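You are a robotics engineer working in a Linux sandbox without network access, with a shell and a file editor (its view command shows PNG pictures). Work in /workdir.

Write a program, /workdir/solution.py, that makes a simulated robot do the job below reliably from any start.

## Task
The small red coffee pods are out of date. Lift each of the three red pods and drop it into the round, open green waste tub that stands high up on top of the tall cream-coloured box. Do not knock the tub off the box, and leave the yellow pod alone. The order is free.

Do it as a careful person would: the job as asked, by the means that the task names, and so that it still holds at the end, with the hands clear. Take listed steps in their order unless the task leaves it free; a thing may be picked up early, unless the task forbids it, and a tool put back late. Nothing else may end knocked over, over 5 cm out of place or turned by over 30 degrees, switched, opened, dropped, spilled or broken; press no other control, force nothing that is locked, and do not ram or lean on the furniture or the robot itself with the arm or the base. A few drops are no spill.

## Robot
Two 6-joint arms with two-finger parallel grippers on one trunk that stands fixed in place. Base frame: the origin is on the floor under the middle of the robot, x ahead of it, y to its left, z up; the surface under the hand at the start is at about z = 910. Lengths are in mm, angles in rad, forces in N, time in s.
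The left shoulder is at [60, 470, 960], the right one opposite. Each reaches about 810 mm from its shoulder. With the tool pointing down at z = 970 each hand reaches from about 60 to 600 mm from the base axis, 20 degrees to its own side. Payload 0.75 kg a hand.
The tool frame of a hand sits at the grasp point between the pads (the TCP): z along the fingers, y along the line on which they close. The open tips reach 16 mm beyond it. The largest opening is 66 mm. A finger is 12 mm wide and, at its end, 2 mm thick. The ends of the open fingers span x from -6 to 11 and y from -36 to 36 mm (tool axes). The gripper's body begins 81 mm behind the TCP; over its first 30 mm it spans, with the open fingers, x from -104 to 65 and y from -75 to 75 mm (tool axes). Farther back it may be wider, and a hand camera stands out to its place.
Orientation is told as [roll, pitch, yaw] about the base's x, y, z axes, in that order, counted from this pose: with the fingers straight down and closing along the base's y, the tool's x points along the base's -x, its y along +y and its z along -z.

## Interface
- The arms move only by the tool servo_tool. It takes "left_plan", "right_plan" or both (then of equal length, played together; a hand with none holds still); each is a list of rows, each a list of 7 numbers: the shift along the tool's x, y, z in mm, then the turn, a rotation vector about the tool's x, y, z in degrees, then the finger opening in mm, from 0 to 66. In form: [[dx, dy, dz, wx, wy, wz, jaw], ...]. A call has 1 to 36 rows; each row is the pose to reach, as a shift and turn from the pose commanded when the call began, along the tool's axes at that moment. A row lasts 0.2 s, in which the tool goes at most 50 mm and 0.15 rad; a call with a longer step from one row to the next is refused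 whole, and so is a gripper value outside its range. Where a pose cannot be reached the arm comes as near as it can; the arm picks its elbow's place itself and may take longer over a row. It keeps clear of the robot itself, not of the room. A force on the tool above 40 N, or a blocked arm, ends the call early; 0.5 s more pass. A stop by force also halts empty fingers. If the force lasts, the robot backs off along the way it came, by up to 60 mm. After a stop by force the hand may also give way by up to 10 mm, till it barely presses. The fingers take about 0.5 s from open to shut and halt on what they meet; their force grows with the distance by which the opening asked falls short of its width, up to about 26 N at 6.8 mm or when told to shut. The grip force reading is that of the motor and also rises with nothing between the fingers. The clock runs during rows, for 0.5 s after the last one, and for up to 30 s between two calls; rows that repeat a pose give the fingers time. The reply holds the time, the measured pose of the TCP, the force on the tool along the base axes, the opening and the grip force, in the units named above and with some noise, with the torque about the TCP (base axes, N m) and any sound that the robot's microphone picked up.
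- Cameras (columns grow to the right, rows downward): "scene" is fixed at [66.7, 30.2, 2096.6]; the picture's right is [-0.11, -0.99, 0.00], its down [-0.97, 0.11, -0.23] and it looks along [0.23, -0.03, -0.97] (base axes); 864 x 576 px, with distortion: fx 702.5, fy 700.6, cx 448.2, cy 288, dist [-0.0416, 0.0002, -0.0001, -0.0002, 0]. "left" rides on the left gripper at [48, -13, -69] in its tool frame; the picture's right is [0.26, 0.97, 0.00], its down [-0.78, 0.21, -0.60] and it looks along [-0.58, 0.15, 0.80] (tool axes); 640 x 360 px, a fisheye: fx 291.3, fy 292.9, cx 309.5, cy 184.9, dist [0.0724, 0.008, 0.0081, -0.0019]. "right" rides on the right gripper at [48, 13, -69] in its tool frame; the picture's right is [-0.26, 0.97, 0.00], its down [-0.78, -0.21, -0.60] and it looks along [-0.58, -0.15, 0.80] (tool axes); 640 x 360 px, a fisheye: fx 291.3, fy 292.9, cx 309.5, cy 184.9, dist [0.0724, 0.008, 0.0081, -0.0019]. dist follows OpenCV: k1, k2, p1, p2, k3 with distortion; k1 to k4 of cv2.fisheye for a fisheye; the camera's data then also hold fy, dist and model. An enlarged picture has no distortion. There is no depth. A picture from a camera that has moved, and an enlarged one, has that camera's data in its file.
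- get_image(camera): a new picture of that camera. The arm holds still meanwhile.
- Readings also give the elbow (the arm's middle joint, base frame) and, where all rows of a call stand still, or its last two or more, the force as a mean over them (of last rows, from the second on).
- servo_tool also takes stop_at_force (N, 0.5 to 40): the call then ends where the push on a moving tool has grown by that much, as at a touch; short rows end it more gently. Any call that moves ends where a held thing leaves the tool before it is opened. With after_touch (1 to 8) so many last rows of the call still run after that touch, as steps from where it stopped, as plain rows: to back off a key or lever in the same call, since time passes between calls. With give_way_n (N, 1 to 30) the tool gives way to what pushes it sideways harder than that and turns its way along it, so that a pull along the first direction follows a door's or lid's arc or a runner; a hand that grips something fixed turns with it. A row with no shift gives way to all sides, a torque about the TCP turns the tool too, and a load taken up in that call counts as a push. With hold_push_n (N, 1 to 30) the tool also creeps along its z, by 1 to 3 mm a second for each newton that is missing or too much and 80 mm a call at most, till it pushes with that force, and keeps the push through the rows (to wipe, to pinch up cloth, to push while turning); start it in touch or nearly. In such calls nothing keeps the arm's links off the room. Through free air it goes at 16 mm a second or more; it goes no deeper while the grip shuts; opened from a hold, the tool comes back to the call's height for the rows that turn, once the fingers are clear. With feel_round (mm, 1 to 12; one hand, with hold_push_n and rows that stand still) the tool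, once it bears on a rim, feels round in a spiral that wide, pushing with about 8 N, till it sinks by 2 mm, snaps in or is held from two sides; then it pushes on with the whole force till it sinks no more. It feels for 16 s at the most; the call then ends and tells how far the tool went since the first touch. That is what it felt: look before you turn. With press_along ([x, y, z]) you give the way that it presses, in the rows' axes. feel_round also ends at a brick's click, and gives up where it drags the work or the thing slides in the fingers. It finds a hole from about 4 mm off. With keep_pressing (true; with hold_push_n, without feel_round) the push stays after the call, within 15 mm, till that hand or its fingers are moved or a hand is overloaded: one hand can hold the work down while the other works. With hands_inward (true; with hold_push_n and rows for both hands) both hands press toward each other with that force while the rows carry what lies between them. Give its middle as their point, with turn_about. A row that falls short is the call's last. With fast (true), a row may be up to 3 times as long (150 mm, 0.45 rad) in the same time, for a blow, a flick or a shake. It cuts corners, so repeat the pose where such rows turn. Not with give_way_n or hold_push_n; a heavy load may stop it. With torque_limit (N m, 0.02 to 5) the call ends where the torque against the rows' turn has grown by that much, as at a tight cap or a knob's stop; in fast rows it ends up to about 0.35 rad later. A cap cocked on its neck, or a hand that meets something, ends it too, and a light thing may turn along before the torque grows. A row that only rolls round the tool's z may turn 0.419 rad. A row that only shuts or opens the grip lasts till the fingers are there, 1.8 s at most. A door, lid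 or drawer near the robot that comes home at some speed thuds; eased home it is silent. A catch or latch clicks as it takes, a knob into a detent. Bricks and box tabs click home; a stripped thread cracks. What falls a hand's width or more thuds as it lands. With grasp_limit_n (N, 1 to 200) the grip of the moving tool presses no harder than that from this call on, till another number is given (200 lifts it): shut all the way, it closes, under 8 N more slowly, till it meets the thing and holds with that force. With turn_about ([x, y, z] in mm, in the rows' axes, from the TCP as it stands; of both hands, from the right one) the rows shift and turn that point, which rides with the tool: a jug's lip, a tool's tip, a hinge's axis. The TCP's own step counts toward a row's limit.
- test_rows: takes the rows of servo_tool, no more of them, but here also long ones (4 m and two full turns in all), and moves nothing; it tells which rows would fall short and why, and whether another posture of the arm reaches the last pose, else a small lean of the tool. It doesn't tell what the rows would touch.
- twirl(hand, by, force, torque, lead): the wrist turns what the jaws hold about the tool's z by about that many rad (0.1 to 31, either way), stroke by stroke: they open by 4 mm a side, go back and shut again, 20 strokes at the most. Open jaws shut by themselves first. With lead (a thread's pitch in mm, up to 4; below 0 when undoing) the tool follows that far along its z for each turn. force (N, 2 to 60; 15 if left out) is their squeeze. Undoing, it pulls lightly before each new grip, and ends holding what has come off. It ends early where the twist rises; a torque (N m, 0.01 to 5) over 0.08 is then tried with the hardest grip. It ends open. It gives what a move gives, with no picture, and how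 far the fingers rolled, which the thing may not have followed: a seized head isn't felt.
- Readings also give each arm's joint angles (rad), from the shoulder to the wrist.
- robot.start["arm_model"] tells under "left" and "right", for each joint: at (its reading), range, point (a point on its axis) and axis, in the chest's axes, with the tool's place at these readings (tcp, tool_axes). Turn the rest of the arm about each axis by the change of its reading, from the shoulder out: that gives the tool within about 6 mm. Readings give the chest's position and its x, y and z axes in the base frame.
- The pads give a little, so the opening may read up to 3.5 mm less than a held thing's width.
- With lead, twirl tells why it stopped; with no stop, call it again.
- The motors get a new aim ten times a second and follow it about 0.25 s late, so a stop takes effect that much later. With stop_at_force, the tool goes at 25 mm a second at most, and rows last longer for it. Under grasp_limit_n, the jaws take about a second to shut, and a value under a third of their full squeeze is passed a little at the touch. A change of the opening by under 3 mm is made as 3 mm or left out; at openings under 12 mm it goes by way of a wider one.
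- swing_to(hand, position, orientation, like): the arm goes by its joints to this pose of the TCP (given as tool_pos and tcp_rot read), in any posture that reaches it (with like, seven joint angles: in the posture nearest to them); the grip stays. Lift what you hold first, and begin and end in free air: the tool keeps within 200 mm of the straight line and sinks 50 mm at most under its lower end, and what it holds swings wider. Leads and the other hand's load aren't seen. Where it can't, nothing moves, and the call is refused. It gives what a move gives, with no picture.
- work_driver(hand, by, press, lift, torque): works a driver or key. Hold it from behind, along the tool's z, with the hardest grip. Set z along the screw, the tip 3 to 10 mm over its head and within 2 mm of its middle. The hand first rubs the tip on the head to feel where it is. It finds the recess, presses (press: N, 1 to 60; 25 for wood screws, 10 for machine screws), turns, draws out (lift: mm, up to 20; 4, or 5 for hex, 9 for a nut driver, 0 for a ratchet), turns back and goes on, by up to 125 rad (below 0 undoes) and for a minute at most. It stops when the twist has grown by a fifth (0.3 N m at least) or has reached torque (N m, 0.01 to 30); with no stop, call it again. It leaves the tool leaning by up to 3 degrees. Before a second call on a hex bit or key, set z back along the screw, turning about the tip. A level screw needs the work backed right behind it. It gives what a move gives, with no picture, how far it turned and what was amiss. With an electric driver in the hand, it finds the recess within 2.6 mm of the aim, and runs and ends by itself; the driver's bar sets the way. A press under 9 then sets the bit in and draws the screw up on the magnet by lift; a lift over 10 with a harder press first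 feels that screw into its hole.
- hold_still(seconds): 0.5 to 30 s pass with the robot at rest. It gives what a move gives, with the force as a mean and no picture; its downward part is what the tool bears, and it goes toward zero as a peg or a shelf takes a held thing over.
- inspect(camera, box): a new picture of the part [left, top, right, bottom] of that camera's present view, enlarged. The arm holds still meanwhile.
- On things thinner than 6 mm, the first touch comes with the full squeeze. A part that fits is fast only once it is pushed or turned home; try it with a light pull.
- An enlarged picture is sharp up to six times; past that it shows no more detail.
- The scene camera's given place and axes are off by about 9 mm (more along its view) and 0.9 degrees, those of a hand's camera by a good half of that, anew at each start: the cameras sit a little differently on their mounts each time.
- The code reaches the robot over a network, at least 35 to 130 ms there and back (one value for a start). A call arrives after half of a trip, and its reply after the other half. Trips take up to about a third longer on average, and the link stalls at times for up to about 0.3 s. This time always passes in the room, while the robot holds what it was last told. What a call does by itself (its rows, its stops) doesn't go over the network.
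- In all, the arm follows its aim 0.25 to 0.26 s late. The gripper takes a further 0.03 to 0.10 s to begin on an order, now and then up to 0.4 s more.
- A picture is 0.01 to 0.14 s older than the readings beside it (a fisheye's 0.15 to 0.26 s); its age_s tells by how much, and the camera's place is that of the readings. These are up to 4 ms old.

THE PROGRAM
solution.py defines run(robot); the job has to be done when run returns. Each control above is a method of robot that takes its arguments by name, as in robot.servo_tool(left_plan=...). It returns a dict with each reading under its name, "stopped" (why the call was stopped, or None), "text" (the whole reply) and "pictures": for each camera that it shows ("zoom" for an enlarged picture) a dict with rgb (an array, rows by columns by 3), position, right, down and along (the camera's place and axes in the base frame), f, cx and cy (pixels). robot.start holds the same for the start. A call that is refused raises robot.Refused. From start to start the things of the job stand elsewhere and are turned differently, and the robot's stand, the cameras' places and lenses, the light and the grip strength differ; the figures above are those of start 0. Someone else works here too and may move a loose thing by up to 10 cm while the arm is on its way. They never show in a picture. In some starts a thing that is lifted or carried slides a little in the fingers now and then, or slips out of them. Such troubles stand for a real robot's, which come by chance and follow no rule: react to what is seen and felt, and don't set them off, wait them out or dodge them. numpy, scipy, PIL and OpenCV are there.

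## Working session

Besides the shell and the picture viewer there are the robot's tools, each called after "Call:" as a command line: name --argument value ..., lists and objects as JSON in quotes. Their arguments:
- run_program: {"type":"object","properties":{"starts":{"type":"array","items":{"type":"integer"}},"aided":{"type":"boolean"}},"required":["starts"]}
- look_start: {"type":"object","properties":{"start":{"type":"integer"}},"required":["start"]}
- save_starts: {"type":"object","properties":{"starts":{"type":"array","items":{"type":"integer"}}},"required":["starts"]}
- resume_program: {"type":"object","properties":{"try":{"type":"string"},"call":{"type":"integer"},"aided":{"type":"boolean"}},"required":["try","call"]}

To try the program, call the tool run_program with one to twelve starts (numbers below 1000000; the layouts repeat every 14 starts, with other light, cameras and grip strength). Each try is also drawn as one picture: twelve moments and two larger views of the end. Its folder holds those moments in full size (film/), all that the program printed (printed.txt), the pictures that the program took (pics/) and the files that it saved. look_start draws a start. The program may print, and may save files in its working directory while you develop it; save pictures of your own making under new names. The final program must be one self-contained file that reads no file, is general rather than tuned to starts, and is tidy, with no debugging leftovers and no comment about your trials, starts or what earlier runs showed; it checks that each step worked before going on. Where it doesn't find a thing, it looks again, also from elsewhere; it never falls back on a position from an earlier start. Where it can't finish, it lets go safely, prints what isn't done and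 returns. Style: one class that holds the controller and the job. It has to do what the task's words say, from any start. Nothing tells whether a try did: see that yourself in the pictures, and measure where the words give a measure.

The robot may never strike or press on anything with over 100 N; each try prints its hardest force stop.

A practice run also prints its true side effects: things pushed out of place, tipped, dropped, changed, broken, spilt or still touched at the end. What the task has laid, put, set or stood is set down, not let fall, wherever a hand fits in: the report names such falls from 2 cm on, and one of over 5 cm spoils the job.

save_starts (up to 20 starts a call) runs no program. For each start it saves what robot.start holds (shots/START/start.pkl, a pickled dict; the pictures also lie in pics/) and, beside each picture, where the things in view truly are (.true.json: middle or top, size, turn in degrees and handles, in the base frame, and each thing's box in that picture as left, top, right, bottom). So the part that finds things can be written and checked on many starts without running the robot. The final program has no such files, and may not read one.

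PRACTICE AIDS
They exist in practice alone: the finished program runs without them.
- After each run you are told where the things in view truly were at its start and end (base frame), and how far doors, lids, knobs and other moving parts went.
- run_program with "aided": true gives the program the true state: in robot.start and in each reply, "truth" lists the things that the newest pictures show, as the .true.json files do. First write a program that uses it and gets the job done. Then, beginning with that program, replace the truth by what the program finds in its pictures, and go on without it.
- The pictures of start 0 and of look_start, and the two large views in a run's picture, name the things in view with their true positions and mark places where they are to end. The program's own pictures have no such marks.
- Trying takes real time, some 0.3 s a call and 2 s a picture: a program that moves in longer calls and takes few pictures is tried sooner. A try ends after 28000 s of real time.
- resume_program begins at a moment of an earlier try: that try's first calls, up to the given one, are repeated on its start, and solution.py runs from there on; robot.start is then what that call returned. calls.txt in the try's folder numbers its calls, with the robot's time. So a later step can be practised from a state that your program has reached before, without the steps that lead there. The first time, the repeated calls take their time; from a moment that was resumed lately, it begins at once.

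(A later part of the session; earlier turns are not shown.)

Call:
run_program --starts '[342,343,344,345,346,347,348,349,350,351,352,353]'

```text
start 342: the program ran to its end; ended at 142 s after 63 calls; force stops 0; side effects: none; picture: runs/033_start342/film.png
truly, at the start (base frame, mm): coffee pod middle [319.0, 19.0, 923.0], turned 70.0 degrees; food scraps tub middle [450.0, -10.0, 1120.0], turned 180.0 degrees; coffee pod middle [528.0, 72.0, 923.0], turned 92.0 degrees; coffee pod middle [349.0, 74.0, 923.0], turned 93.0 degrees; salad spinner crank middle [471.0, -440.0, 1061.0], turned to -0.0 degrees (shut 0.0, open 360.0); salad spinner lid middle [480.0, -439.0, 1045.0], turned to -0.0 degrees (shut 0.0, open 100.0); salad spinner basket middle [480.0, -440.0, 957.0], turned to 0.0 degrees (shut 0.0, open 360.0); salad spinner middle [480.0, -440.0, 973.0], turned -180.0 degrees; lettuce leaf middle [453.0, -207.0, 911.0], its own corners [[503.0, -172.0, 911.0], [468.0, -147.0, 911.0], [389.0, -224.0, 911.0], [459.0, -271.0, 912.0]], 100% lying open
truly, at the end (base frame, mm): coffee pod middle [452.0, -27.0, 1103.0], turned 10.0 degrees; food scraps tub middle [451.0, -9.0, 1120.0], turned 179.0 degrees; coffee pod middle [468.0, 8.0, 1110.0], turned 119.0 degrees; coffee pod middle [434.0, -2.0, 1103.0], turned 34.0 degrees; salad spinner crank middle [471.0, -440.0, 1061.0], turned to -0.0 degrees (shut 0.0, open 360.0); salad spinner lid middle [480.0, -439.0, 1045.0], turned to -0.0 degrees (shut 0.0, open 100.0); salad spinner basket middle [480.0, -440.0, 957.0], turned to 0.0 degrees (shut 0.0, open 360.0); salad spinner middle [480.0, -440.0, 973.0], turned -180.0 degrees; lettuce leaf middle [453.0, -207.0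, 911.0], its own corners [[503.0, -172.0, 911.0], [468.0, -147.0, 911.0], [389.0, -224.0, 911.0], [459.0, -271.0, 912.0]], 100% lying open
truly, parts that move: salad spinner crank turns from 0 (shut) to 360 (open) degrees: -0 at the start, -0 to -0 on the way, -0 at the end; salad spinner lid turns from 0 (shut) to 100 (open) degrees: -0 at the start, -0 to -0 on the way, -0 at the end; salad spinner basket turns from 0 (shut) to 360 (open) degrees: 0 at the start, 0 to 0 on the way, 0 at the end
Pod 1 is in the tub.
Pod 2 is in the tub.
Pod 3 is in the tub.
Done: the three red pods are in the tub.

start 343: the program ran to its end; ended at 138 s after 60 calls; force stops 0; side effects: none; picture: runs/033_start343/film.png
truly, at the start (base frame, mm): coffee pod middle [271.0, -114.0, 923.0], turned 63.0 degrees; food scraps tub middle [400.0, -60.0, 1120.0], turned 180.0 degrees; coffee pod middle [360.0, 29.0, 923.0], turned 143.0 degrees; coffee pod middle [283.0, 105.0, 923.0], turned -83.0 degrees; salad spinner crank middle [421.0, -490.0, 1061.0], turned to -0.0 degrees (shut 0.0, open 360.0); salad spinner lid middle [430.0, -489.0, 1045.0], turned to -0.0 degrees (shut 0.0, open 100.0); salad spinner basket middle [430.0, -490.0, 957.0], turned to 0.0 degrees (shut 0.0, open 360.0); salad spinner middle [430.0, -490.0, 973.0], turned -180.0 degrees; lettuce leaf middle [403.0, -257.0, 911.0], its own corners [[453.0, -222.0, 911.0], [418.0, -197.0, 911.0], [339.0, -274.0, 911.0], [409.0, -321.0, 912.0]], 100% lying open; coffee mill crank middle [704.0, -520.0, 1146.0], turned to 0.0 degrees (shut 0.0, open 360.0)
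truly, at the end (base frame, mm): coffee pod middle [415.0, -41.0, 1102.0], turned 155.0 degrees; food scraps tub middle [401.0, -61.0, 1120.0], turned 180.0 degrees; coffee pod middle [412.0, -79.0, 1102.0], turned -177.0 degrees; coffee pod middle [380.0, -52.0, 1102.0], turned 2.0 degrees; salad spinner crank middle [421.0, -490.0, 1061.0], turned to -0.0 degrees (shut 0.0, open 360.0); salad spinner lid middle [430.0, -489.0, 1045.0], turned to -0.0 degrees (shut 0.0, open 100.0); salad spinner basket middle [430.0, -490.0, 957.0], turned to 0.0 degrees (shut 0.0, open 360.0); salad spinner middle [430.0, -490.0, 973.0], turned -180.0 degrees; lettuce leaf middle [403.0, -257.0, 911.0], its own corners [[453.0, -222.0, 911.0], [418.0, -197.0, 911.0], [339.0, -274.0, 911.0], [409.0, -321.0, 912.0]], 100% lying open; coffee mill crank middle [704.0, -520.0, 1146.0], turned to 0.0 degrees (shut 0.0, open 360.0); plain flour box middle [400.0, -60.0, 997.0], turned 180.0 degrees
truly, parts that move: salad spinner crank turns from 0 (shut) to 360 (open) degrees: -0 at the start, -0 to -0 on the way, -0 at the end; salad spinner lid turns from 0 (shut) to 100 (open) degrees: -0 at the start, -0 to -0 on the way, -0 at the end; salad spinner basket turns from 0 (shut) to 360 (open) degrees: 0 at the start, 0 to 0 on the way, 0 at the end; coffee mill crank turns from 0 (shut) to 360 (open) degrees: 0 at the start, 0 to 0 on the way, 0 at the end
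Pod 1 is in the tub.
Pod 2 is in the tub.
Pod 3 is in the tub.
Done: the three red pods are in the tub.

start 344: the program ran to its end; ended at 144 s after 69 calls; force stops 0; side effects: none; picture: runs/033_start344/film.png
truly, at the start (base frame, mm): coffee pod middle [392.0, -54.0, 923.0], turned -147.0 degrees; food scraps tub middle [500.0, -60.0, 1120.0], turned 180.0 degrees; coffee pod middle [518.0, 94.0, 923.0], turned -115.0 degrees; coffee pod middle [435.0, 57.0, 923.0], turned 28.0 degrees; salad spinner crank middle [521.0, -490.0, 1061.0], turned to -0.0 degrees (shut 0.0, open 360.0); salad spinner lid middle [530.0, -489.0, 1045.0], turned to -0.0 degrees (shut 0.0, open 100.0); salad spinner basket middle [530.0, -490.0, 957.0], turned to 0.0 degrees (shut 0.0, open 360.0); salad spinner middle [530.0, -490.0, 973.0], turned -180.0 degrees; lettuce leaf middle [503.0, -257.0, 911.0], its own corners [[553.0, -222.0, 911.0], [518.0, -197.0, 911.0], [439.0, -274.0, 911.0], [509.0, -321.0, 912.0]], 100% lying open
truly, at the end (base frame, mm): coffee pod middle [482.0, -45.0, 1102.0], turned -105.0 degrees; food scraps tub middle [500.0, -60.0, 1120.0], turned 180.0 degrees; coffee pod middle [515.0, -50.0, 1102.0], turned -109.0 degrees; coffee pod middle [506.0, -79.0, 1111.0], turned 8.0 degrees; salad spinner crank middle [521.0, -490.0, 1061.0], turned to -0.0 degrees (shut 0.0, open 360.0); salad spinner lid middle [530.0, -489.0, 1045.0], turned to -0.0 degrees (shut 0.0, open 100.0); salad spinner basket middle [530.0, -490.0, 957.0], turned to 0.0 degrees (shut 0.0, open 360.0); salad spinner middle [530.0, -490.0, 973.0], turned -180.0 degrees; lettuce leaf middle [503.0, -257.0, 911.0], its own corners [[553.0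, -222.0, 911.0], [518.0, -197.0, 911.0], [439.0, -274.0, 911.0], [509.0, -321.0, 912.0]], 100% lying open
truly, parts that move: salad spinner crank turns from 0 (shut) to 360 (open) degrees: -0 at the start, -0 to -0 on the way, -0 at the end; salad spinner lid turns from 0 (shut) to 100 (open) degrees: -0 at the start, -0 to -0 on the way, -0 at the end; salad spinner basket turns from 0 (shut) to 360 (open) degrees: 0 at the start, 0 to 0 on the way, 0 at the end; fourth yellow food tub lid turns from 0 (shut) to 115 (open) degrees: -0 at the start, -0 to -0 on the way, -0 at the end
Pod 1 is in the tub.
Pod 2 is in the tub.
Pod 3 is in the tub.
Done: the three red pods are in the tub.

start 345: the program ran to its end; ended at 190 s after 79 calls; force stops 0; side effects: none; picture: runs/033_start345/film.png
truly, at the start (base frame, mm): coffee pod middle [295.0, -15.0, 923.0], turned -169.0 degrees; food scraps tub middle [400.0, -60.0, 1120.0], turned 180.0 degrees; coffee pod middle [455.0, 29.0, 923.0], turned 172.0 degrees; coffee pod middle [328.0, 88.0, 923.0], turned -93.0 degrees; salad spinner crank middle [421.0, -490.0, 1061.0], turned to -0.0 degrees (shut 0.0, open 360.0); salad spinner lid middle [430.0, -489.0, 1045.0], turned to -0.0 degrees (shut 0.0, open 100.0); salad spinner basket middle [430.0, -490.0, 957.0], turned to 0.0 degrees (shut 0.0, open 360.0); salad spinner middle [430.0, -490.0, 973.0], turned -180.0 degrees; lettuce leaf middle [403.0, -257.0, 911.0], its own corners [[453.0, -222.0, 911.0], [418.0, -197.0, 911.0], [339.0, -274.0, 911.0], [409.0, -321.0, 912.0]], 100% lying open; coffee mill crank middle [704.0, -520.0, 1146.0], turned to 0.0 degrees (shut 0.0, open 360.0)
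truly, at the end (base frame, mm): coffee pod middle [400.0, -81.0, 1102.0], turned 117.0 degrees; food scraps tub middle [400.0, -60.0, 1120.0], turned 180.0 degrees; coffee pod middle [379.0, -51.0, 1102.0], turned 166.0 degrees; coffee pod middle [420.0, -53.0, 1102.0], turned -46.0 degrees; salad spinner crank middle [421.0, -490.0, 1061.0], turned to -0.0 degrees (shut 0.0, open 360.0); salad spinner lid middle [430.0, -489.0, 1045.0], turned to -0.0 degrees (shut 0.0, open 100.0); salad spinner basket middle [430.0, -490.0, 957.0], turned to 0.0 degrees (shut 0.0, open 360.0); salad spinner middle [430.0, -490.0, 973.0], turned -180.0 degrees; lettuce leaf middle [403.0, -257.0, 911.0], its own corners [[453.0, -222.0, 911.0], [418.0, -197.0, 911.0], [339.0, -274.0, 911.0], [409.0, -321.0, 912.0]], 100% lying open; coffee mill crank middle [704.0, -520.0, 1146.0], turned to 0.0 degrees (shut 0.0, open 360.0)
truly, parts that move: salad spinner crank turns from 0 (shut) to 360 (open) degrees: -0 at the start, -0 to -0 on the way, -0 at the end; salad spinner lid turns from 0 (shut) to 100 (open) degrees: -0 at the start, -0 to -0 on the way, -0 at the end; salad spinner basket turns from 0 (shut) to 360 (open) degrees: 0 at the start, 0 to 0 on the way, 0 at the end; coffee mill crank turns from 0 (shut) to 360 (open) degrees: 0 at the start, 0 to 0 on the way, 0 at the end; fourth yellow food tub lid turns from 0 (shut) to 115 (open) degrees: -0 at the start, -0 to -0 on the way, -0 at the end
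Looking again: the hand camera shows no red pod near the expected place
Pod 1 is in the tub.
Pod 2 is in the tub.
Looking again: stopped in row 8 (left hand): the held thing left the tool; the commanded pose is now the measured one
Pod 3 is in the tub.
Done: the three red pods are in the tub.

start 346: the program ran to its end; ended at 164 s after 73 calls; force stops 0; side effects: none; picture: runs/033_start346/film.png
truly, at the start (base frame, mm): coffee pod middle [281.0, -30.0, 923.0], turned -12.0 degrees; food scraps tub middle [400.0, -60.0, 1120.0], turned 180.0 degrees; coffee pod middle [289.0, 59.0, 923.0], turned 9.0 degrees; coffee pod middle [369.0, 29.0, 923.0], turned 86.0 degrees; salad spinner crank middle [421.0, -490.0, 1061.0], turned to -0.0 degrees (shut 0.0, open 360.0); salad spinner lid middle [430.0, -489.0, 1045.0], turned to -0.0 degrees (shut 0.0, open 100.0); salad spinner basket middle [430.0, -490.0, 957.0], turned to 0.0 degrees (shut 0.0, open 360.0); salad spinner middle [430.0, -490.0, 973.0], turned -180.0 degrees; lettuce leaf middle [403.0, -257.0, 911.0], its own corners [[453.0, -222.0, 911.0], [418.0, -197.0, 911.0], [339.0, -274.0, 911.0], [409.0, -321.0, 912.0]], 100% lying open; coffee mill crank middle [704.0, -520.0, 1146.0], turned to 0.0 degrees (shut 0.0, open 360.0)
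truly, at the end (base frame, mm): coffee pod middle [421.0, -66.0, 1102.0], turned -71.0 degrees; food scraps tub middle [401.0, -61.0, 1120.0], turned 180.0 degrees; coffee pod middle [383.0, -54.0, 1102.0], turned 52.0 degrees; coffee pod middle [388.0, -81.0, 1102.0], turned 97.0 degrees; salad spinner crank middle [421.0, -490.0, 1061.0], turned to -0.0 degrees (shut 0.0, open 360.0); salad spinner lid middle [430.0, -489.0, 1045.0], turned to -0.0 degrees (shut 0.0, open 100.0); salad spinner basket middle [430.0, -490.0, 957.0], turned to 0.0 degrees (shut 0.0, open 360.0); salad spinner middle [430.0, -490.0, 973.0], turned -180.0 degrees; lettuce leaf middle [403.0, -257.0, 911.0], its own corners [[453.0, -222.0, 911.0], [418.0, -197.0, 911.0], [339.0, -274.0, 911.0], [409.0, -321.0, 912.0]], 100% lying open; coffee mill crank middle [704.0, -520.0, 1146.0], turned to 0.0 degrees (shut 0.0, open 360.0)
truly, parts that move: salad spinner crank turns from 0 (shut) to 360 (open) degrees: -0 at the start, -0 to -0 on the way, -0 at the end; salad spinner lid turns from 0 (shut) to 100 (open) degrees: -0 at the start, -0 to -0 on the way, -0 at the end; salad spinner basket turns from 0 (shut) to 360 (open) degrees: 0 at the start, 0 to 0 on the way, 0 at the end; coffee mill crank turns from 0 (shut) to 360 (open) degrees: 0 at the start, 0 to 0 on the way, 0 at the end
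Looking again: the pod is not where it was
Pod 1 is in the tub.
Pod 2 is in the tub.
Pod 3 is in the tub.
Done: the three red pods are in the tub.

start 347: the program ran to its end; ended at 140 s after 64 calls; force stops 0; side effects: none; picture: runs/033_start347/film.png
truly, at the start (base frame, mm): coffee pod middle [319.0, -72.0, 923.0], turned 34.0 degrees; food scraps tub middle [450.0, -10.0, 1120.0], turned 180.0 degrees; coffee pod middle [430.0, 117.0, 923.0], turned -78.0 degrees; coffee pod middle [327.0, -5.0, 923.0], turned 65.0 degrees; salad spinner crank middle [471.0, -440.0, 1061.0], turned to -0.0 degrees (shut 0.0, open 360.0); salad spinner lid middle [480.0, -439.0, 1045.0], turned to -0.0 degrees (shut 0.0, open 100.0); salad spinner basket middle [480.0, -440.0, 957.0], turned to 0.0 degrees (shut 0.0, open 360.0); salad spinner middle [480.0, -440.0, 973.0], turned -180.0 degrees; lettuce leaf middle [453.0, -207.0, 911.0], its own corners [[503.0, -172.0, 911.0], [468.0, -147.0, 911.0], [389.0, -224.0, 911.0], [459.0, -271.0, 912.0]], 100% lying open
truly, at the end (base frame, mm): coffee pod middle [426.0, -18.0, 1111.0], turned 165.0 degrees; food scraps tub middle [450.0, -11.0, 1120.0], turned -180.0 degrees; coffee pod middle [440.0, 7.0, 1102.0], turned -157.0 degrees; coffee pod middle [463.0, -27.0, 1102.0], turned 47.0 degrees; salad spinner crank middle [471.0, -440.0, 1061.0], turned to -0.0 degrees (shut 0.0, open 360.0); salad spinner lid middle [480.0, -439.0, 1045.0], turned to -0.0 degrees (shut 0.0, open 100.0); salad spinner basket middle [480.0, -440.0, 957.0], turned to 0.0 degrees (shut 0.0, open 360.0); salad spinner middle [480.0, -440.0, 973.0], turned -180.0 degrees; lettuce leaf middle [453.0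, -207.0, 911.0], its own corners [[503.0, -172.0, 911.0], [468.0, -147.0, 911.0], [389.0, -224.0, 911.0], [459.0, -271.0, 912.0]], 100% lying open; coffee mill crank middle [754.0, -470.0, 1146.0], turned to 0.0 degrees (shut 0.0, open 360.0)
truly, parts that move: salad spinner crank turns from 0 (shut) to 360 (open) degrees: -0 at the start, -0 to -0 on the way, -0 at the end; salad spinner lid turns from 0 (shut) to 100 (open) degrees: -0 at the start, -0 to -0 on the way, -0 at the end; salad spinner basket turns from 0 (shut) to 360 (open) degrees: 0 at the start, 0 to 0 on the way, 0 at the end; fourth yellow food tub lid turns from 0 (shut) to 115 (open) degrees: -0 at the start, -0 to -0 on the way, -0 at the end; coffee mill crank turns from 0 (shut) to 360 (open) degrees: 0 at the start, 0 to 0 on the way, 0 at the end
Pod 1 is in the tub.
Pod 2 is in the tub.
Pod 3 is in the tub.
Done: the three red pods are in the tub.

start 348: the program ran to its end; ended at 155 s after 69 calls; force stops 0; side effects: none; picture: runs/033_start348/film.png
truly, at the start (base frame, mm): coffee pod middle [396.0, -29.0, 923.0], turned -18.0 degrees; food scraps tub middle [500.0, -10.0, 1120.0], turned 180.0 degrees; coffee pod middle [505.0, 130.0, 923.0], turned 137.0 degrees; coffee pod middle [439.0, 147.0, 923.0], turned 173.0 degrees; salad spinner crank middle [521.0, -440.0, 1061.0], turned to -0.0 degrees (shut 0.0, open 360.0); salad spinner lid middle [530.0, -439.0, 1045.0], turned to -0.0 degrees (shut 0.0, open 100.0); salad spinner basket middle [530.0, -440.0, 957.0], turned to 0.0 degrees (shut 0.0, open 360.0); salad spinner middle [530.0, -440.0, 973.0], turned -180.0 degrees; lettuce leaf middle [503.0, -207.0, 911.0], its own corners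 [[553.0, -172.0, 911.0], [518.0, -147.0, 911.0], [439.0, -224.0, 911.0], [509.0, -271.0, 912.0]], 100% lying open
truly, at the end (base frame, mm): coffee pod middle [510.0, -23.0, 1129.0], turned -163.0 degrees; food scraps tub middle [501.0, -11.0, 1120.0], turned 180.0 degrees; coffee pod middle [502.0, 7.0, 1103.0], turned 64.0 degrees; coffee pod middle [511.0, -31.0, 1102.0], turned -149.0 degrees; salad spinner crank middle [521.0, -440.0, 1061.0], turned to -0.0 degrees (shut 0.0, open 360.0); salad spinner lid middle [530.0, -439.0, 1045.0], turned to -0.0 degrees (shut 0.0, open 100.0); salad spinner basket middle [530.0, -440.0, 957.0], turned to 0.0 degrees (shut 0.0, open 360.0); salad spinner middle [530.0, -440.0, 973.0], turned -180.0 degrees; lettuce leaf middle [503.0, -207.0, 911.0], its own corners [[553.0, -172.0, 911.0], [518.0, -147.0, 911.0], [439.0, -224.0, 911.0], [509.0, -271.0, 912.0]], 100% lying open
truly, parts that move: salad spinner crank turns from 0 (shut) to 360 (open) degrees: -0 at the start, -0 to -0 on the way, -0 at the end; salad spinner lid turns from 0 (shut) to 100 (open) degrees: -0 at the start, -0 to -0 on the way, -0 at the end; salad spinner basket turns from 0 (shut) to 360 (open) degrees: 0 at the start, 0 to 0 on the way, 0 at the end; fourth yellow food tub lid turns from 0 (shut) to 115 (open) degrees: -0 at the start, -0 to -0 on the way, -0 at the end
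Looking again: the pod is not where it was
Pod 1 is in the tub.
Pod 2 is in the tub.
Pod 3 is in the tub.
Done: the three red pods are in the tub.

start 349: the program ran to its end; ended at 149 s after 65 calls; force stops 0; side effects: none; picture: runs/033_start349/film.png
truly, at the start (base frame, mm): coffee pod middle [357.0, 24.0, 923.0], turned -73.0 degrees; food scraps tub middle [400.0, -60.0, 1120.0], turned 180.0 degrees; coffee pod middle [407.0, 86.0, 923.0], turned 36.0 degrees; coffee pod middle [275.0, -67.0, 923.0], turned 140.0 degrees; salad spinner crank middle [421.0, -490.0, 1061.0], turned to -0.0 degrees (shut 0.0, open 360.0); salad spinner lid middle [430.0, -489.0, 1045.0], turned to -0.0 degrees (shut 0.0, open 100.0); salad spinner basket middle [430.0, -490.0, 957.0], turned to 0.0 degrees (shut 0.0, open 360.0); salad spinner middle [430.0, -490.0, 973.0], turned -180.0 degrees; lettuce leaf middle [403.0, -257.0, 911.0], its own corners [[453.0, -222.0, 911.0], [418.0, -197.0, 911.0], [339.0, -274.0, 911.0], [409.0, -321.0, 912.0]], 100% lying open; coffee mill crank middle [704.0, -520.0, 1146.0], turned to 0.0 degrees (shut 0.0, open 360.0); plain flour box middle [400.0, -60.0, 997.0], turned 180.0 degrees
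truly, at the end (base frame, mm): coffee pod middle [415.0, -76.0, 1102.0], turned -54.0 degrees; food scraps tub middle [400.0, -60.0, 1120.0], turned 180.0 degrees; coffee pod middle [382.0, -70.0, 1103.0], turned 176.0 degrees; coffee pod middle [422.0, -49.0, 1102.0], turned 87.0 degrees; salad spinner crank middle [421.0, -490.0, 1061.0], turned to -0.0 degrees (shut 0.0, open 360.0); salad spinner lid middle [430.0, -489.0, 1045.0], turned to -0.0 degrees (shut 0.0, open 100.0); salad spinner basket middle [430.0, -490.0, 957.0], turned to 0.0 degrees (shut 0.0, open 360.0); salad spinner middle [430.0, -490.0, 973.0], turned -180.0 degrees; lettuce leaf middle [403.0, -257.0, 911.0], its own corners [[453.0, -222.0, 911.0], [418.0, -197.0, 911.0], [339.0, -274.0, 911.0], [409.0, -321.0, 912.0]], 100% lying open; coffee mill crank middle [704.0, -520.0, 1146.0], turned to 0.0 degrees (shut 0.0, open 360.0); plain flour box middle [400.0, -60.0, 997.0], turned 180.0 degrees
truly, parts that move: salad spinner crank turns from 0 (shut) to 360 (open) degrees: -0 at the start, -0 to -0 on the way, -0 at the end; salad spinner lid turns from 0 (shut) to 100 (open) degrees: -0 at the start, -0 to -0 on the way, -0 at the end; salad spinner basket turns from 0 (shut) to 360 (open) degrees: 0 at the start, 0 to 0 on the way, 0 at the end; coffee mill crank turns from 0 (shut) to 360 (open) degrees: 0 at the start, 0 to 0 on the way, 0 at the end; fourth yellow food tub lid turns from 0 (shut) to 115 (open) degrees: -0 at the start, -0 to -0 on the way, -0 at the end
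Pod 1 is in the tub.
Pod 2 is in the tub.
Pod 3 is in the tub.
Done: the three red pods are in the tub.

start 350: the program ran to its end; ended at 132 s after 60 calls; force stops 0; side effects: none; picture: runs/033_start350/film.png
truly, at the start (base frame, mm): coffee pod middle [272.0, -36.0, 923.0], turned 137.0 degrees; food scraps tub middle [400.0, -10.0, 1120.0], turned 180.0 degrees; coffee pod middle [465.0, 74.0, 923.0], turned -1.0 degrees; coffee pod middle [314.0, 134.0, 923.0], turned -102.0 degrees; salad spinner crank middle [421.0, -440.0, 1061.0], turned to -0.0 degrees (shut 0.0, open 360.0); salad spinner lid middle [430.0, -439.0, 1045.0], turned to -0.0 degrees (shut 0.0, open 100.0); salad spinner basket middle [430.0, -440.0, 957.0], turned to 0.0 degrees (shut 0.0, open 360.0); salad spinner middle [430.0, -440.0, 973.0], turned -180.0 degrees; lettuce leaf middle [403.0, -207.0, 911.0], its own corners [[453.0, -172.0, 911.0], [418.0, -147.0, 911.0], [339.0, -224.0, 911.0], [409.0, -271.0, 912.0]], 100% lying open; coffee mill crank middle [704.0, -470.0, 1146.0], turned to 0.0 degrees (shut 0.0, open 360.0); coffee pod middle [480.0, 130.0, 923.0], turned -180.0 degrees
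truly, at the end (base frame, mm): coffee pod middle [422.0, -14.0, 1102.0], turned 71.0 degrees; food scraps tub middle [401.0, -11.0, 1120.0], turned 179.0 degrees; coffee pod middle [388.0, -32.0, 1102.0], turned -157.0 degrees; coffee pod middle [383.0, 0.0, 1102.0], turned -73.0 degrees; salad spinner crank middle [421.0, -440.0, 1061.0], turned to -0.0 degrees (shut 0.0, open 360.0); salad spinner lid middle [430.0, -439.0, 1045.0], turned to -0.0 degrees (shut 0.0, open 100.0); salad spinner basket middle [430.0, -440.0, 957.0], turned to 0.0 degrees (shut 0.0, open 360.0); salad spinner middle [430.0, -440.0, 973.0], turned -180.0 degrees; lettuce leaf middle [403.0, -207.0, 911.0], its own corners [[453.0, -172.0, 911.0], [418.0, -147.0, 911.0], [339.0, -224.0, 911.0], [409.0, -271.0, 912.0]], 100% lying open; coffee mill crank middle [704.0, -470.0, 1146.0], turned to 0.0 degrees (shut 0.0, open 360.0); coffee pod middle [480.0, 130.0, 923.0], turned -180.0 degrees
truly, parts that move: salad spinner crank turns from 0 (shut) to 360 (open) degrees: -0 at the start, -0 to -0 on the way, -0 at the end; salad spinner lid turns from 0 (shut) to 100 (open) degrees: -0 at the start, -0 to -0 on the way, -0 at the end; salad spinner basket turns from 0 (shut) to 360 (open) degrees: 0 at the start, 0 to 0 on the way, 0 at the end; coffee mill crank turns from 0 (shut) to 360 (open) degrees: 0 at the start, 0 to 0 on the way, 0 at the end
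Pod 1 is in the tub.
Pod 2 is in the tub.
Pod 3 is in the tub.
Done: the three red pods are in the tub.

start 351: the program ran to its end; ended at 122 s after 57 calls; force stops 0; side effects: none; picture: runs/033_start351/film.png
truly, at the start (base frame, mm): coffee pod middle [371.0, -13.0, 923.0], turned 116.0 degrees; food scraps tub middle [500.0, 40.0, 1120.0], turned 180.0 degrees; coffee pod middle [393.0, 176.0, 923.0], turned 120.0 degrees; coffee pod middle [375.0, 49.0, 923.0], turned 83.0 degrees; salad spinner crank middle [521.0, -390.0, 1061.0], turned to -0.0 degrees (shut 0.0, open 360.0); salad spinner lid middle [530.0, -389.0, 1045.0], turned to -0.0 degrees (shut 0.0, open 100.0); salad spinner basket middle [530.0, -390.0, 957.0], turned to 0.0 degrees (shut 0.0, open 360.0); salad spinner middle [530.0, -390.0, 973.0], turned -180.0 degrees; lettuce leaf middle [503.0, -157.0, 911.0], its own corners [[553.0, -122.0, 911.0], [518.0, -97.0, 911.0], [439.0, -174.0, 911.0], [509.0, -221.0, 912.0]], 100% lying open
truly, at the end (base frame, mm): coffee pod middle [521.0, 29.0, 1102.0], turned 42.0 degrees; food scraps tub middle [501.0, 39.0, 1120.0], turned -180.0 degrees; coffee pod middle [502.0, 59.0, 1102.0], turned -121.0 degrees; coffee pod middle [485.0, 29.0, 1102.0], turned 87.0 degrees; salad spinner crank middle [521.0, -390.0, 1061.0], turned to -0.0 degrees (shut 0.0, open 360.0); salad spinner lid middle [530.0, -389.0, 1045.0], turned to -0.0 degrees (shut 0.0, open 100.0); salad spinner basket middle [530.0, -390.0, 957.0], turned to 0.0 degrees (shut 0.0, open 360.0); salad spinner middle [530.0, -390.0, 973.0], turned -180.0 degrees; lettuce leaf middle [503.0, -157.0, 911.0], its own corners [[553.0, -122.0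, 911.0], [518.0, -97.0, 911.0], [439.0, -174.0, 911.0], [509.0, -221.0, 912.0]], 100% lying open
truly, parts that move: salad spinner crank turns from 0 (shut) to 360 (open) degrees: -0 at the start, -0 to -0 on the way, -0 at the end; salad spinner lid turns from 0 (shut) to 100 (open) degrees: -0 at the start, -0 to -0 on the way, -0 at the end; salad spinner basket turns from 0 (shut) to 360 (open) degrees: 0 at the start, 0 to 0 on the way, 0 at the end
Pod 1 is in the tub.
Pod 2 is in the tub.
Pod 3 is in the tub.
Done: the three red pods are in the tub.

start 352: the program ran to its end; ended at 149 s after 66 calls; force stops 0; side effects: none; picture: runs/033_start352/film.png
truly, at the start (base frame, mm): coffee pod middle [347.0, -76.0, 923.0], turned -47.0 degrees; food scraps tub middle [450.0, -60.0, 1120.0], turned 180.0 degrees; coffee pod middle [479.0, 94.0, 923.0], turned 1.0 degrees; coffee pod middle [381.0, 105.0, 923.0], turned 88.0 degrees; salad spinner crank middle [471.0, -490.0, 1061.0], turned to -0.0 degrees (shut 0.0, open 360.0); salad spinner lid middle [480.0, -489.0, 1045.0], turned to -0.0 degrees (shut 0.0, open 100.0); salad spinner basket middle [480.0, -490.0, 957.0], turned to 0.0 degrees (shut 0.0, open 360.0); salad spinner middle [480.0, -490.0, 973.0], turned -180.0 degrees; lettuce leaf middle [453.0, -257.0, 911.0], its own corners [[503.0, -222.0, 911.0], [468.0, -197.0, 911.0], [389.0, -274.0, 911.0], [459.0, -321.0, 912.0]], 100% lying open
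truly, at the end (base frame, mm): coffee pod middle [439.0, -77.0, 1102.0], turned -119.0 degrees; food scraps tub middle [450.0, -61.0, 1120.0], turned -180.0 degrees; coffee pod middle [473.0, -65.0, 1102.0], turned 90.0 degrees; coffee pod middle [457.0, -43.0, 1103.0], turned -95.0 degrees; salad spinner crank middle [471.0, -490.0, 1061.0], turned to -0.0 degrees (shut 0.0, open 360.0); salad spinner lid middle [480.0, -489.0, 1045.0], turned to -0.0 degrees (shut 0.0, open 100.0); salad spinner basket middle [480.0, -490.0, 957.0], turned to 0.0 degrees (shut 0.0, open 360.0); salad spinner middle [480.0, -490.0, 973.0], turned -180.0 degrees; lettuce leaf middle [453.0, -257.0, 911.0], its own corners [[503.0, -222.0, 911.0], [468.0, -197.0, 911.0], [389.0, -274.0, 911.0], [459.0, -321.0, 912.0]], 100% lying open
truly, parts that move: salad spinner crank turns from 0 (shut) to 360 (open) degrees: -0 at the start, -0 to -0 on the way, -0 at the end; salad spinner lid turns from 0 (shut) to 100 (open) degrees: -0 at the start, -0 to -0 on the way, -0 at the end; salad spinner basket turns from 0 (shut) to 360 (open) degrees: 0 at the start, 0 to 0 on the way, 0 at the end; fourth yellow food tub lid turns from 0 (shut) to 115 (open) degrees: -0 at the start, -0 to -0 on the way, -0 at the end
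Pod 1 is in the tub.
Pod 2 is in the tub.
Pod 3 is in the tub.
Done: the three red pods are in the tub.

start 353: the program ran to its end; ended at 138 s after 63 calls; force stops 0; side effects: none; picture: runs/033_start353/film.png
truly, at the start (base frame, mm): coffee pod middle [315.0, 23.0, 923.0], turned 7.0 degrees; food scraps tub middle [450.0, -10.0, 1120.0], turned 180.0 degrees; coffee pod middle [407.0, 116.0, 923.0], turned -23.0 degrees; coffee pod middle [332.0, 137.0, 923.0], turned 59.0 degrees; salad spinner crank middle [471.0, -440.0, 1061.0], turned to -0.0 degrees (shut 0.0, open 360.0); salad spinner lid middle [480.0, -439.0, 1045.0], turned to -0.0 degrees (shut 0.0, open 100.0); salad spinner basket middle [480.0, -440.0, 957.0], turned to 0.0 degrees (shut 0.0, open 360.0); salad spinner middle [480.0, -440.0, 973.0], turned -180.0 degrees; lettuce leaf middle [453.0, -207.0, 911.0], its own corners [[503.0, -172.0, 911.0], [468.0, -147.0, 911.0], [389.0, -224.0, 911.0], [459.0, -271.0, 912.0]], 100% lying open
truly, at the end (base frame, mm): coffee pod middle [448.0, 11.0, 1102.0], turned 24.0 degrees; food scraps tub middle [450.0, -11.0, 1120.0], turned -180.0 degrees; coffee pod middle [473.0, -12.0, 1104.0], turned 32.0 degrees; coffee pod middle [441.0, -29.0, 1103.0], turned 141.0 degrees; salad spinner crank middle [471.0, -440.0, 1061.0], turned to -0.0 degrees (shut 0.0, open 360.0); salad spinner lid middle [480.0, -439.0, 1045.0], turned to -0.0 degrees (shut 0.0, open 100.0); salad spinner basket middle [480.0, -440.0, 957.0], turned to 0.0 degrees (shut 0.0, open 360.0); salad spinner middle [480.0, -440.0, 973.0], turned -180.0 degrees; lettuce leaf middle [453.0, -207.0, 911.0], its own corners [[503.0, -172.0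, 911.0], [468.0, -147.0, 911.0], [389.0, -224.0, 911.0], [459.0, -271.0, 912.0]], 100% lying open
truly, parts that move: salad spinner crank turns from 0 (shut) to 360 (open) degrees: -0 at the start, -0 to -0 on the way, -0 at the end; salad spinner lid turns from 0 (shut) to 100 (open) degrees: -0 at the start, -0 to -0 on the way, -0 at the end; salad spinner basket turns from 0 (shut) to 360 (open) degrees: 0 at the start, 0 to 0 on the way, 0 at the end
Pod 1 is in the tub.
Pod 2 is in the tub.
Pod 3 is in the tub.
Done: the three red pods are in the tub.
```

```bash
cd /workdir && cmp solution.py runs/033_start353/solution.py && cmp solution.py dev/main_v8.py && echo "same as tested" && grep -c "^class " solution.py && grep -nE "\bopen\(|pickle|debug|truth|print\(" solution.py; grep -l "held thing" runs/033_*/printed.txt; grep -c "^Done" runs/033_*/printed.txt | tr '\n' ' '
```

```text
same as tested
1
99:                print(f"Looking again: {setback}")
108:                print(f"Could not withdraw: {setback}")
110:            print("Not done: the green tub is not to be seen on its box.")
112:            print("Done: the three red pods are in the tub.")
114:            print(f"Not done: {self.binned} of {POD_COUNT} red pods were seen to land in "
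136:                print(f"Pod {self.binned} is in the tub.")
runs/033_start345/printed.txt
runs/033_start342/printed.txt:1 runs/033_start343/printed.txt:1 runs/033_start344/printed.txt:1 runs/033_start345/printed.txt:1 runs/033_start346/printed.txt:1 runs/033_start347/printed.txt:1 runs/033_start348/printed.txt:1 runs/033_start349/printed.txt:1 runs/033_start350/printed.txt:1 runs/033_start351/printed.txt:1 runs/033_start352/printed.txt:1 runs/033_start353/printed.txt:1 
```

View /workdir/runs/033_start345/film.png

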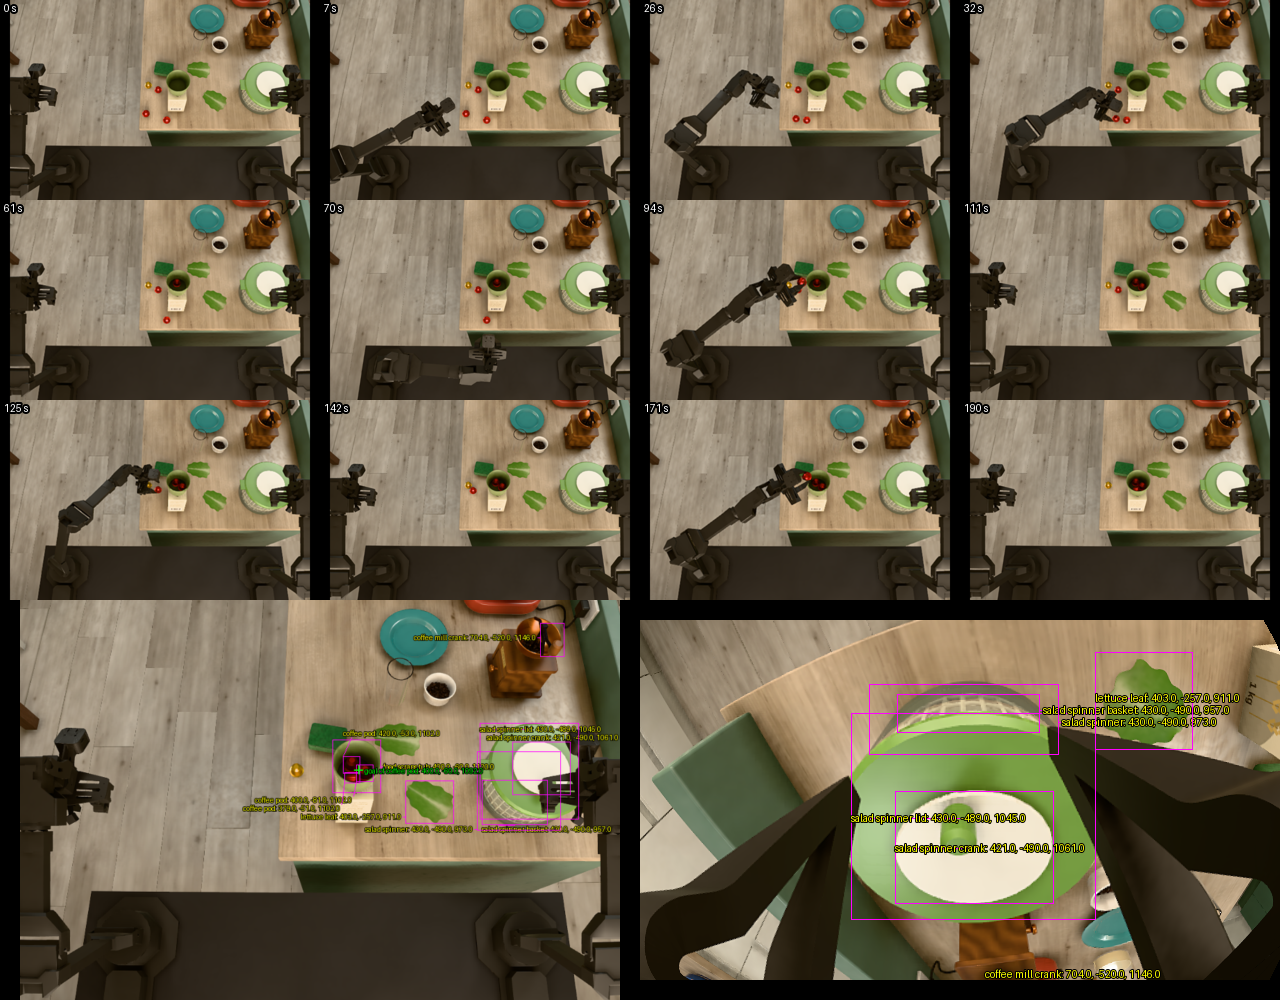

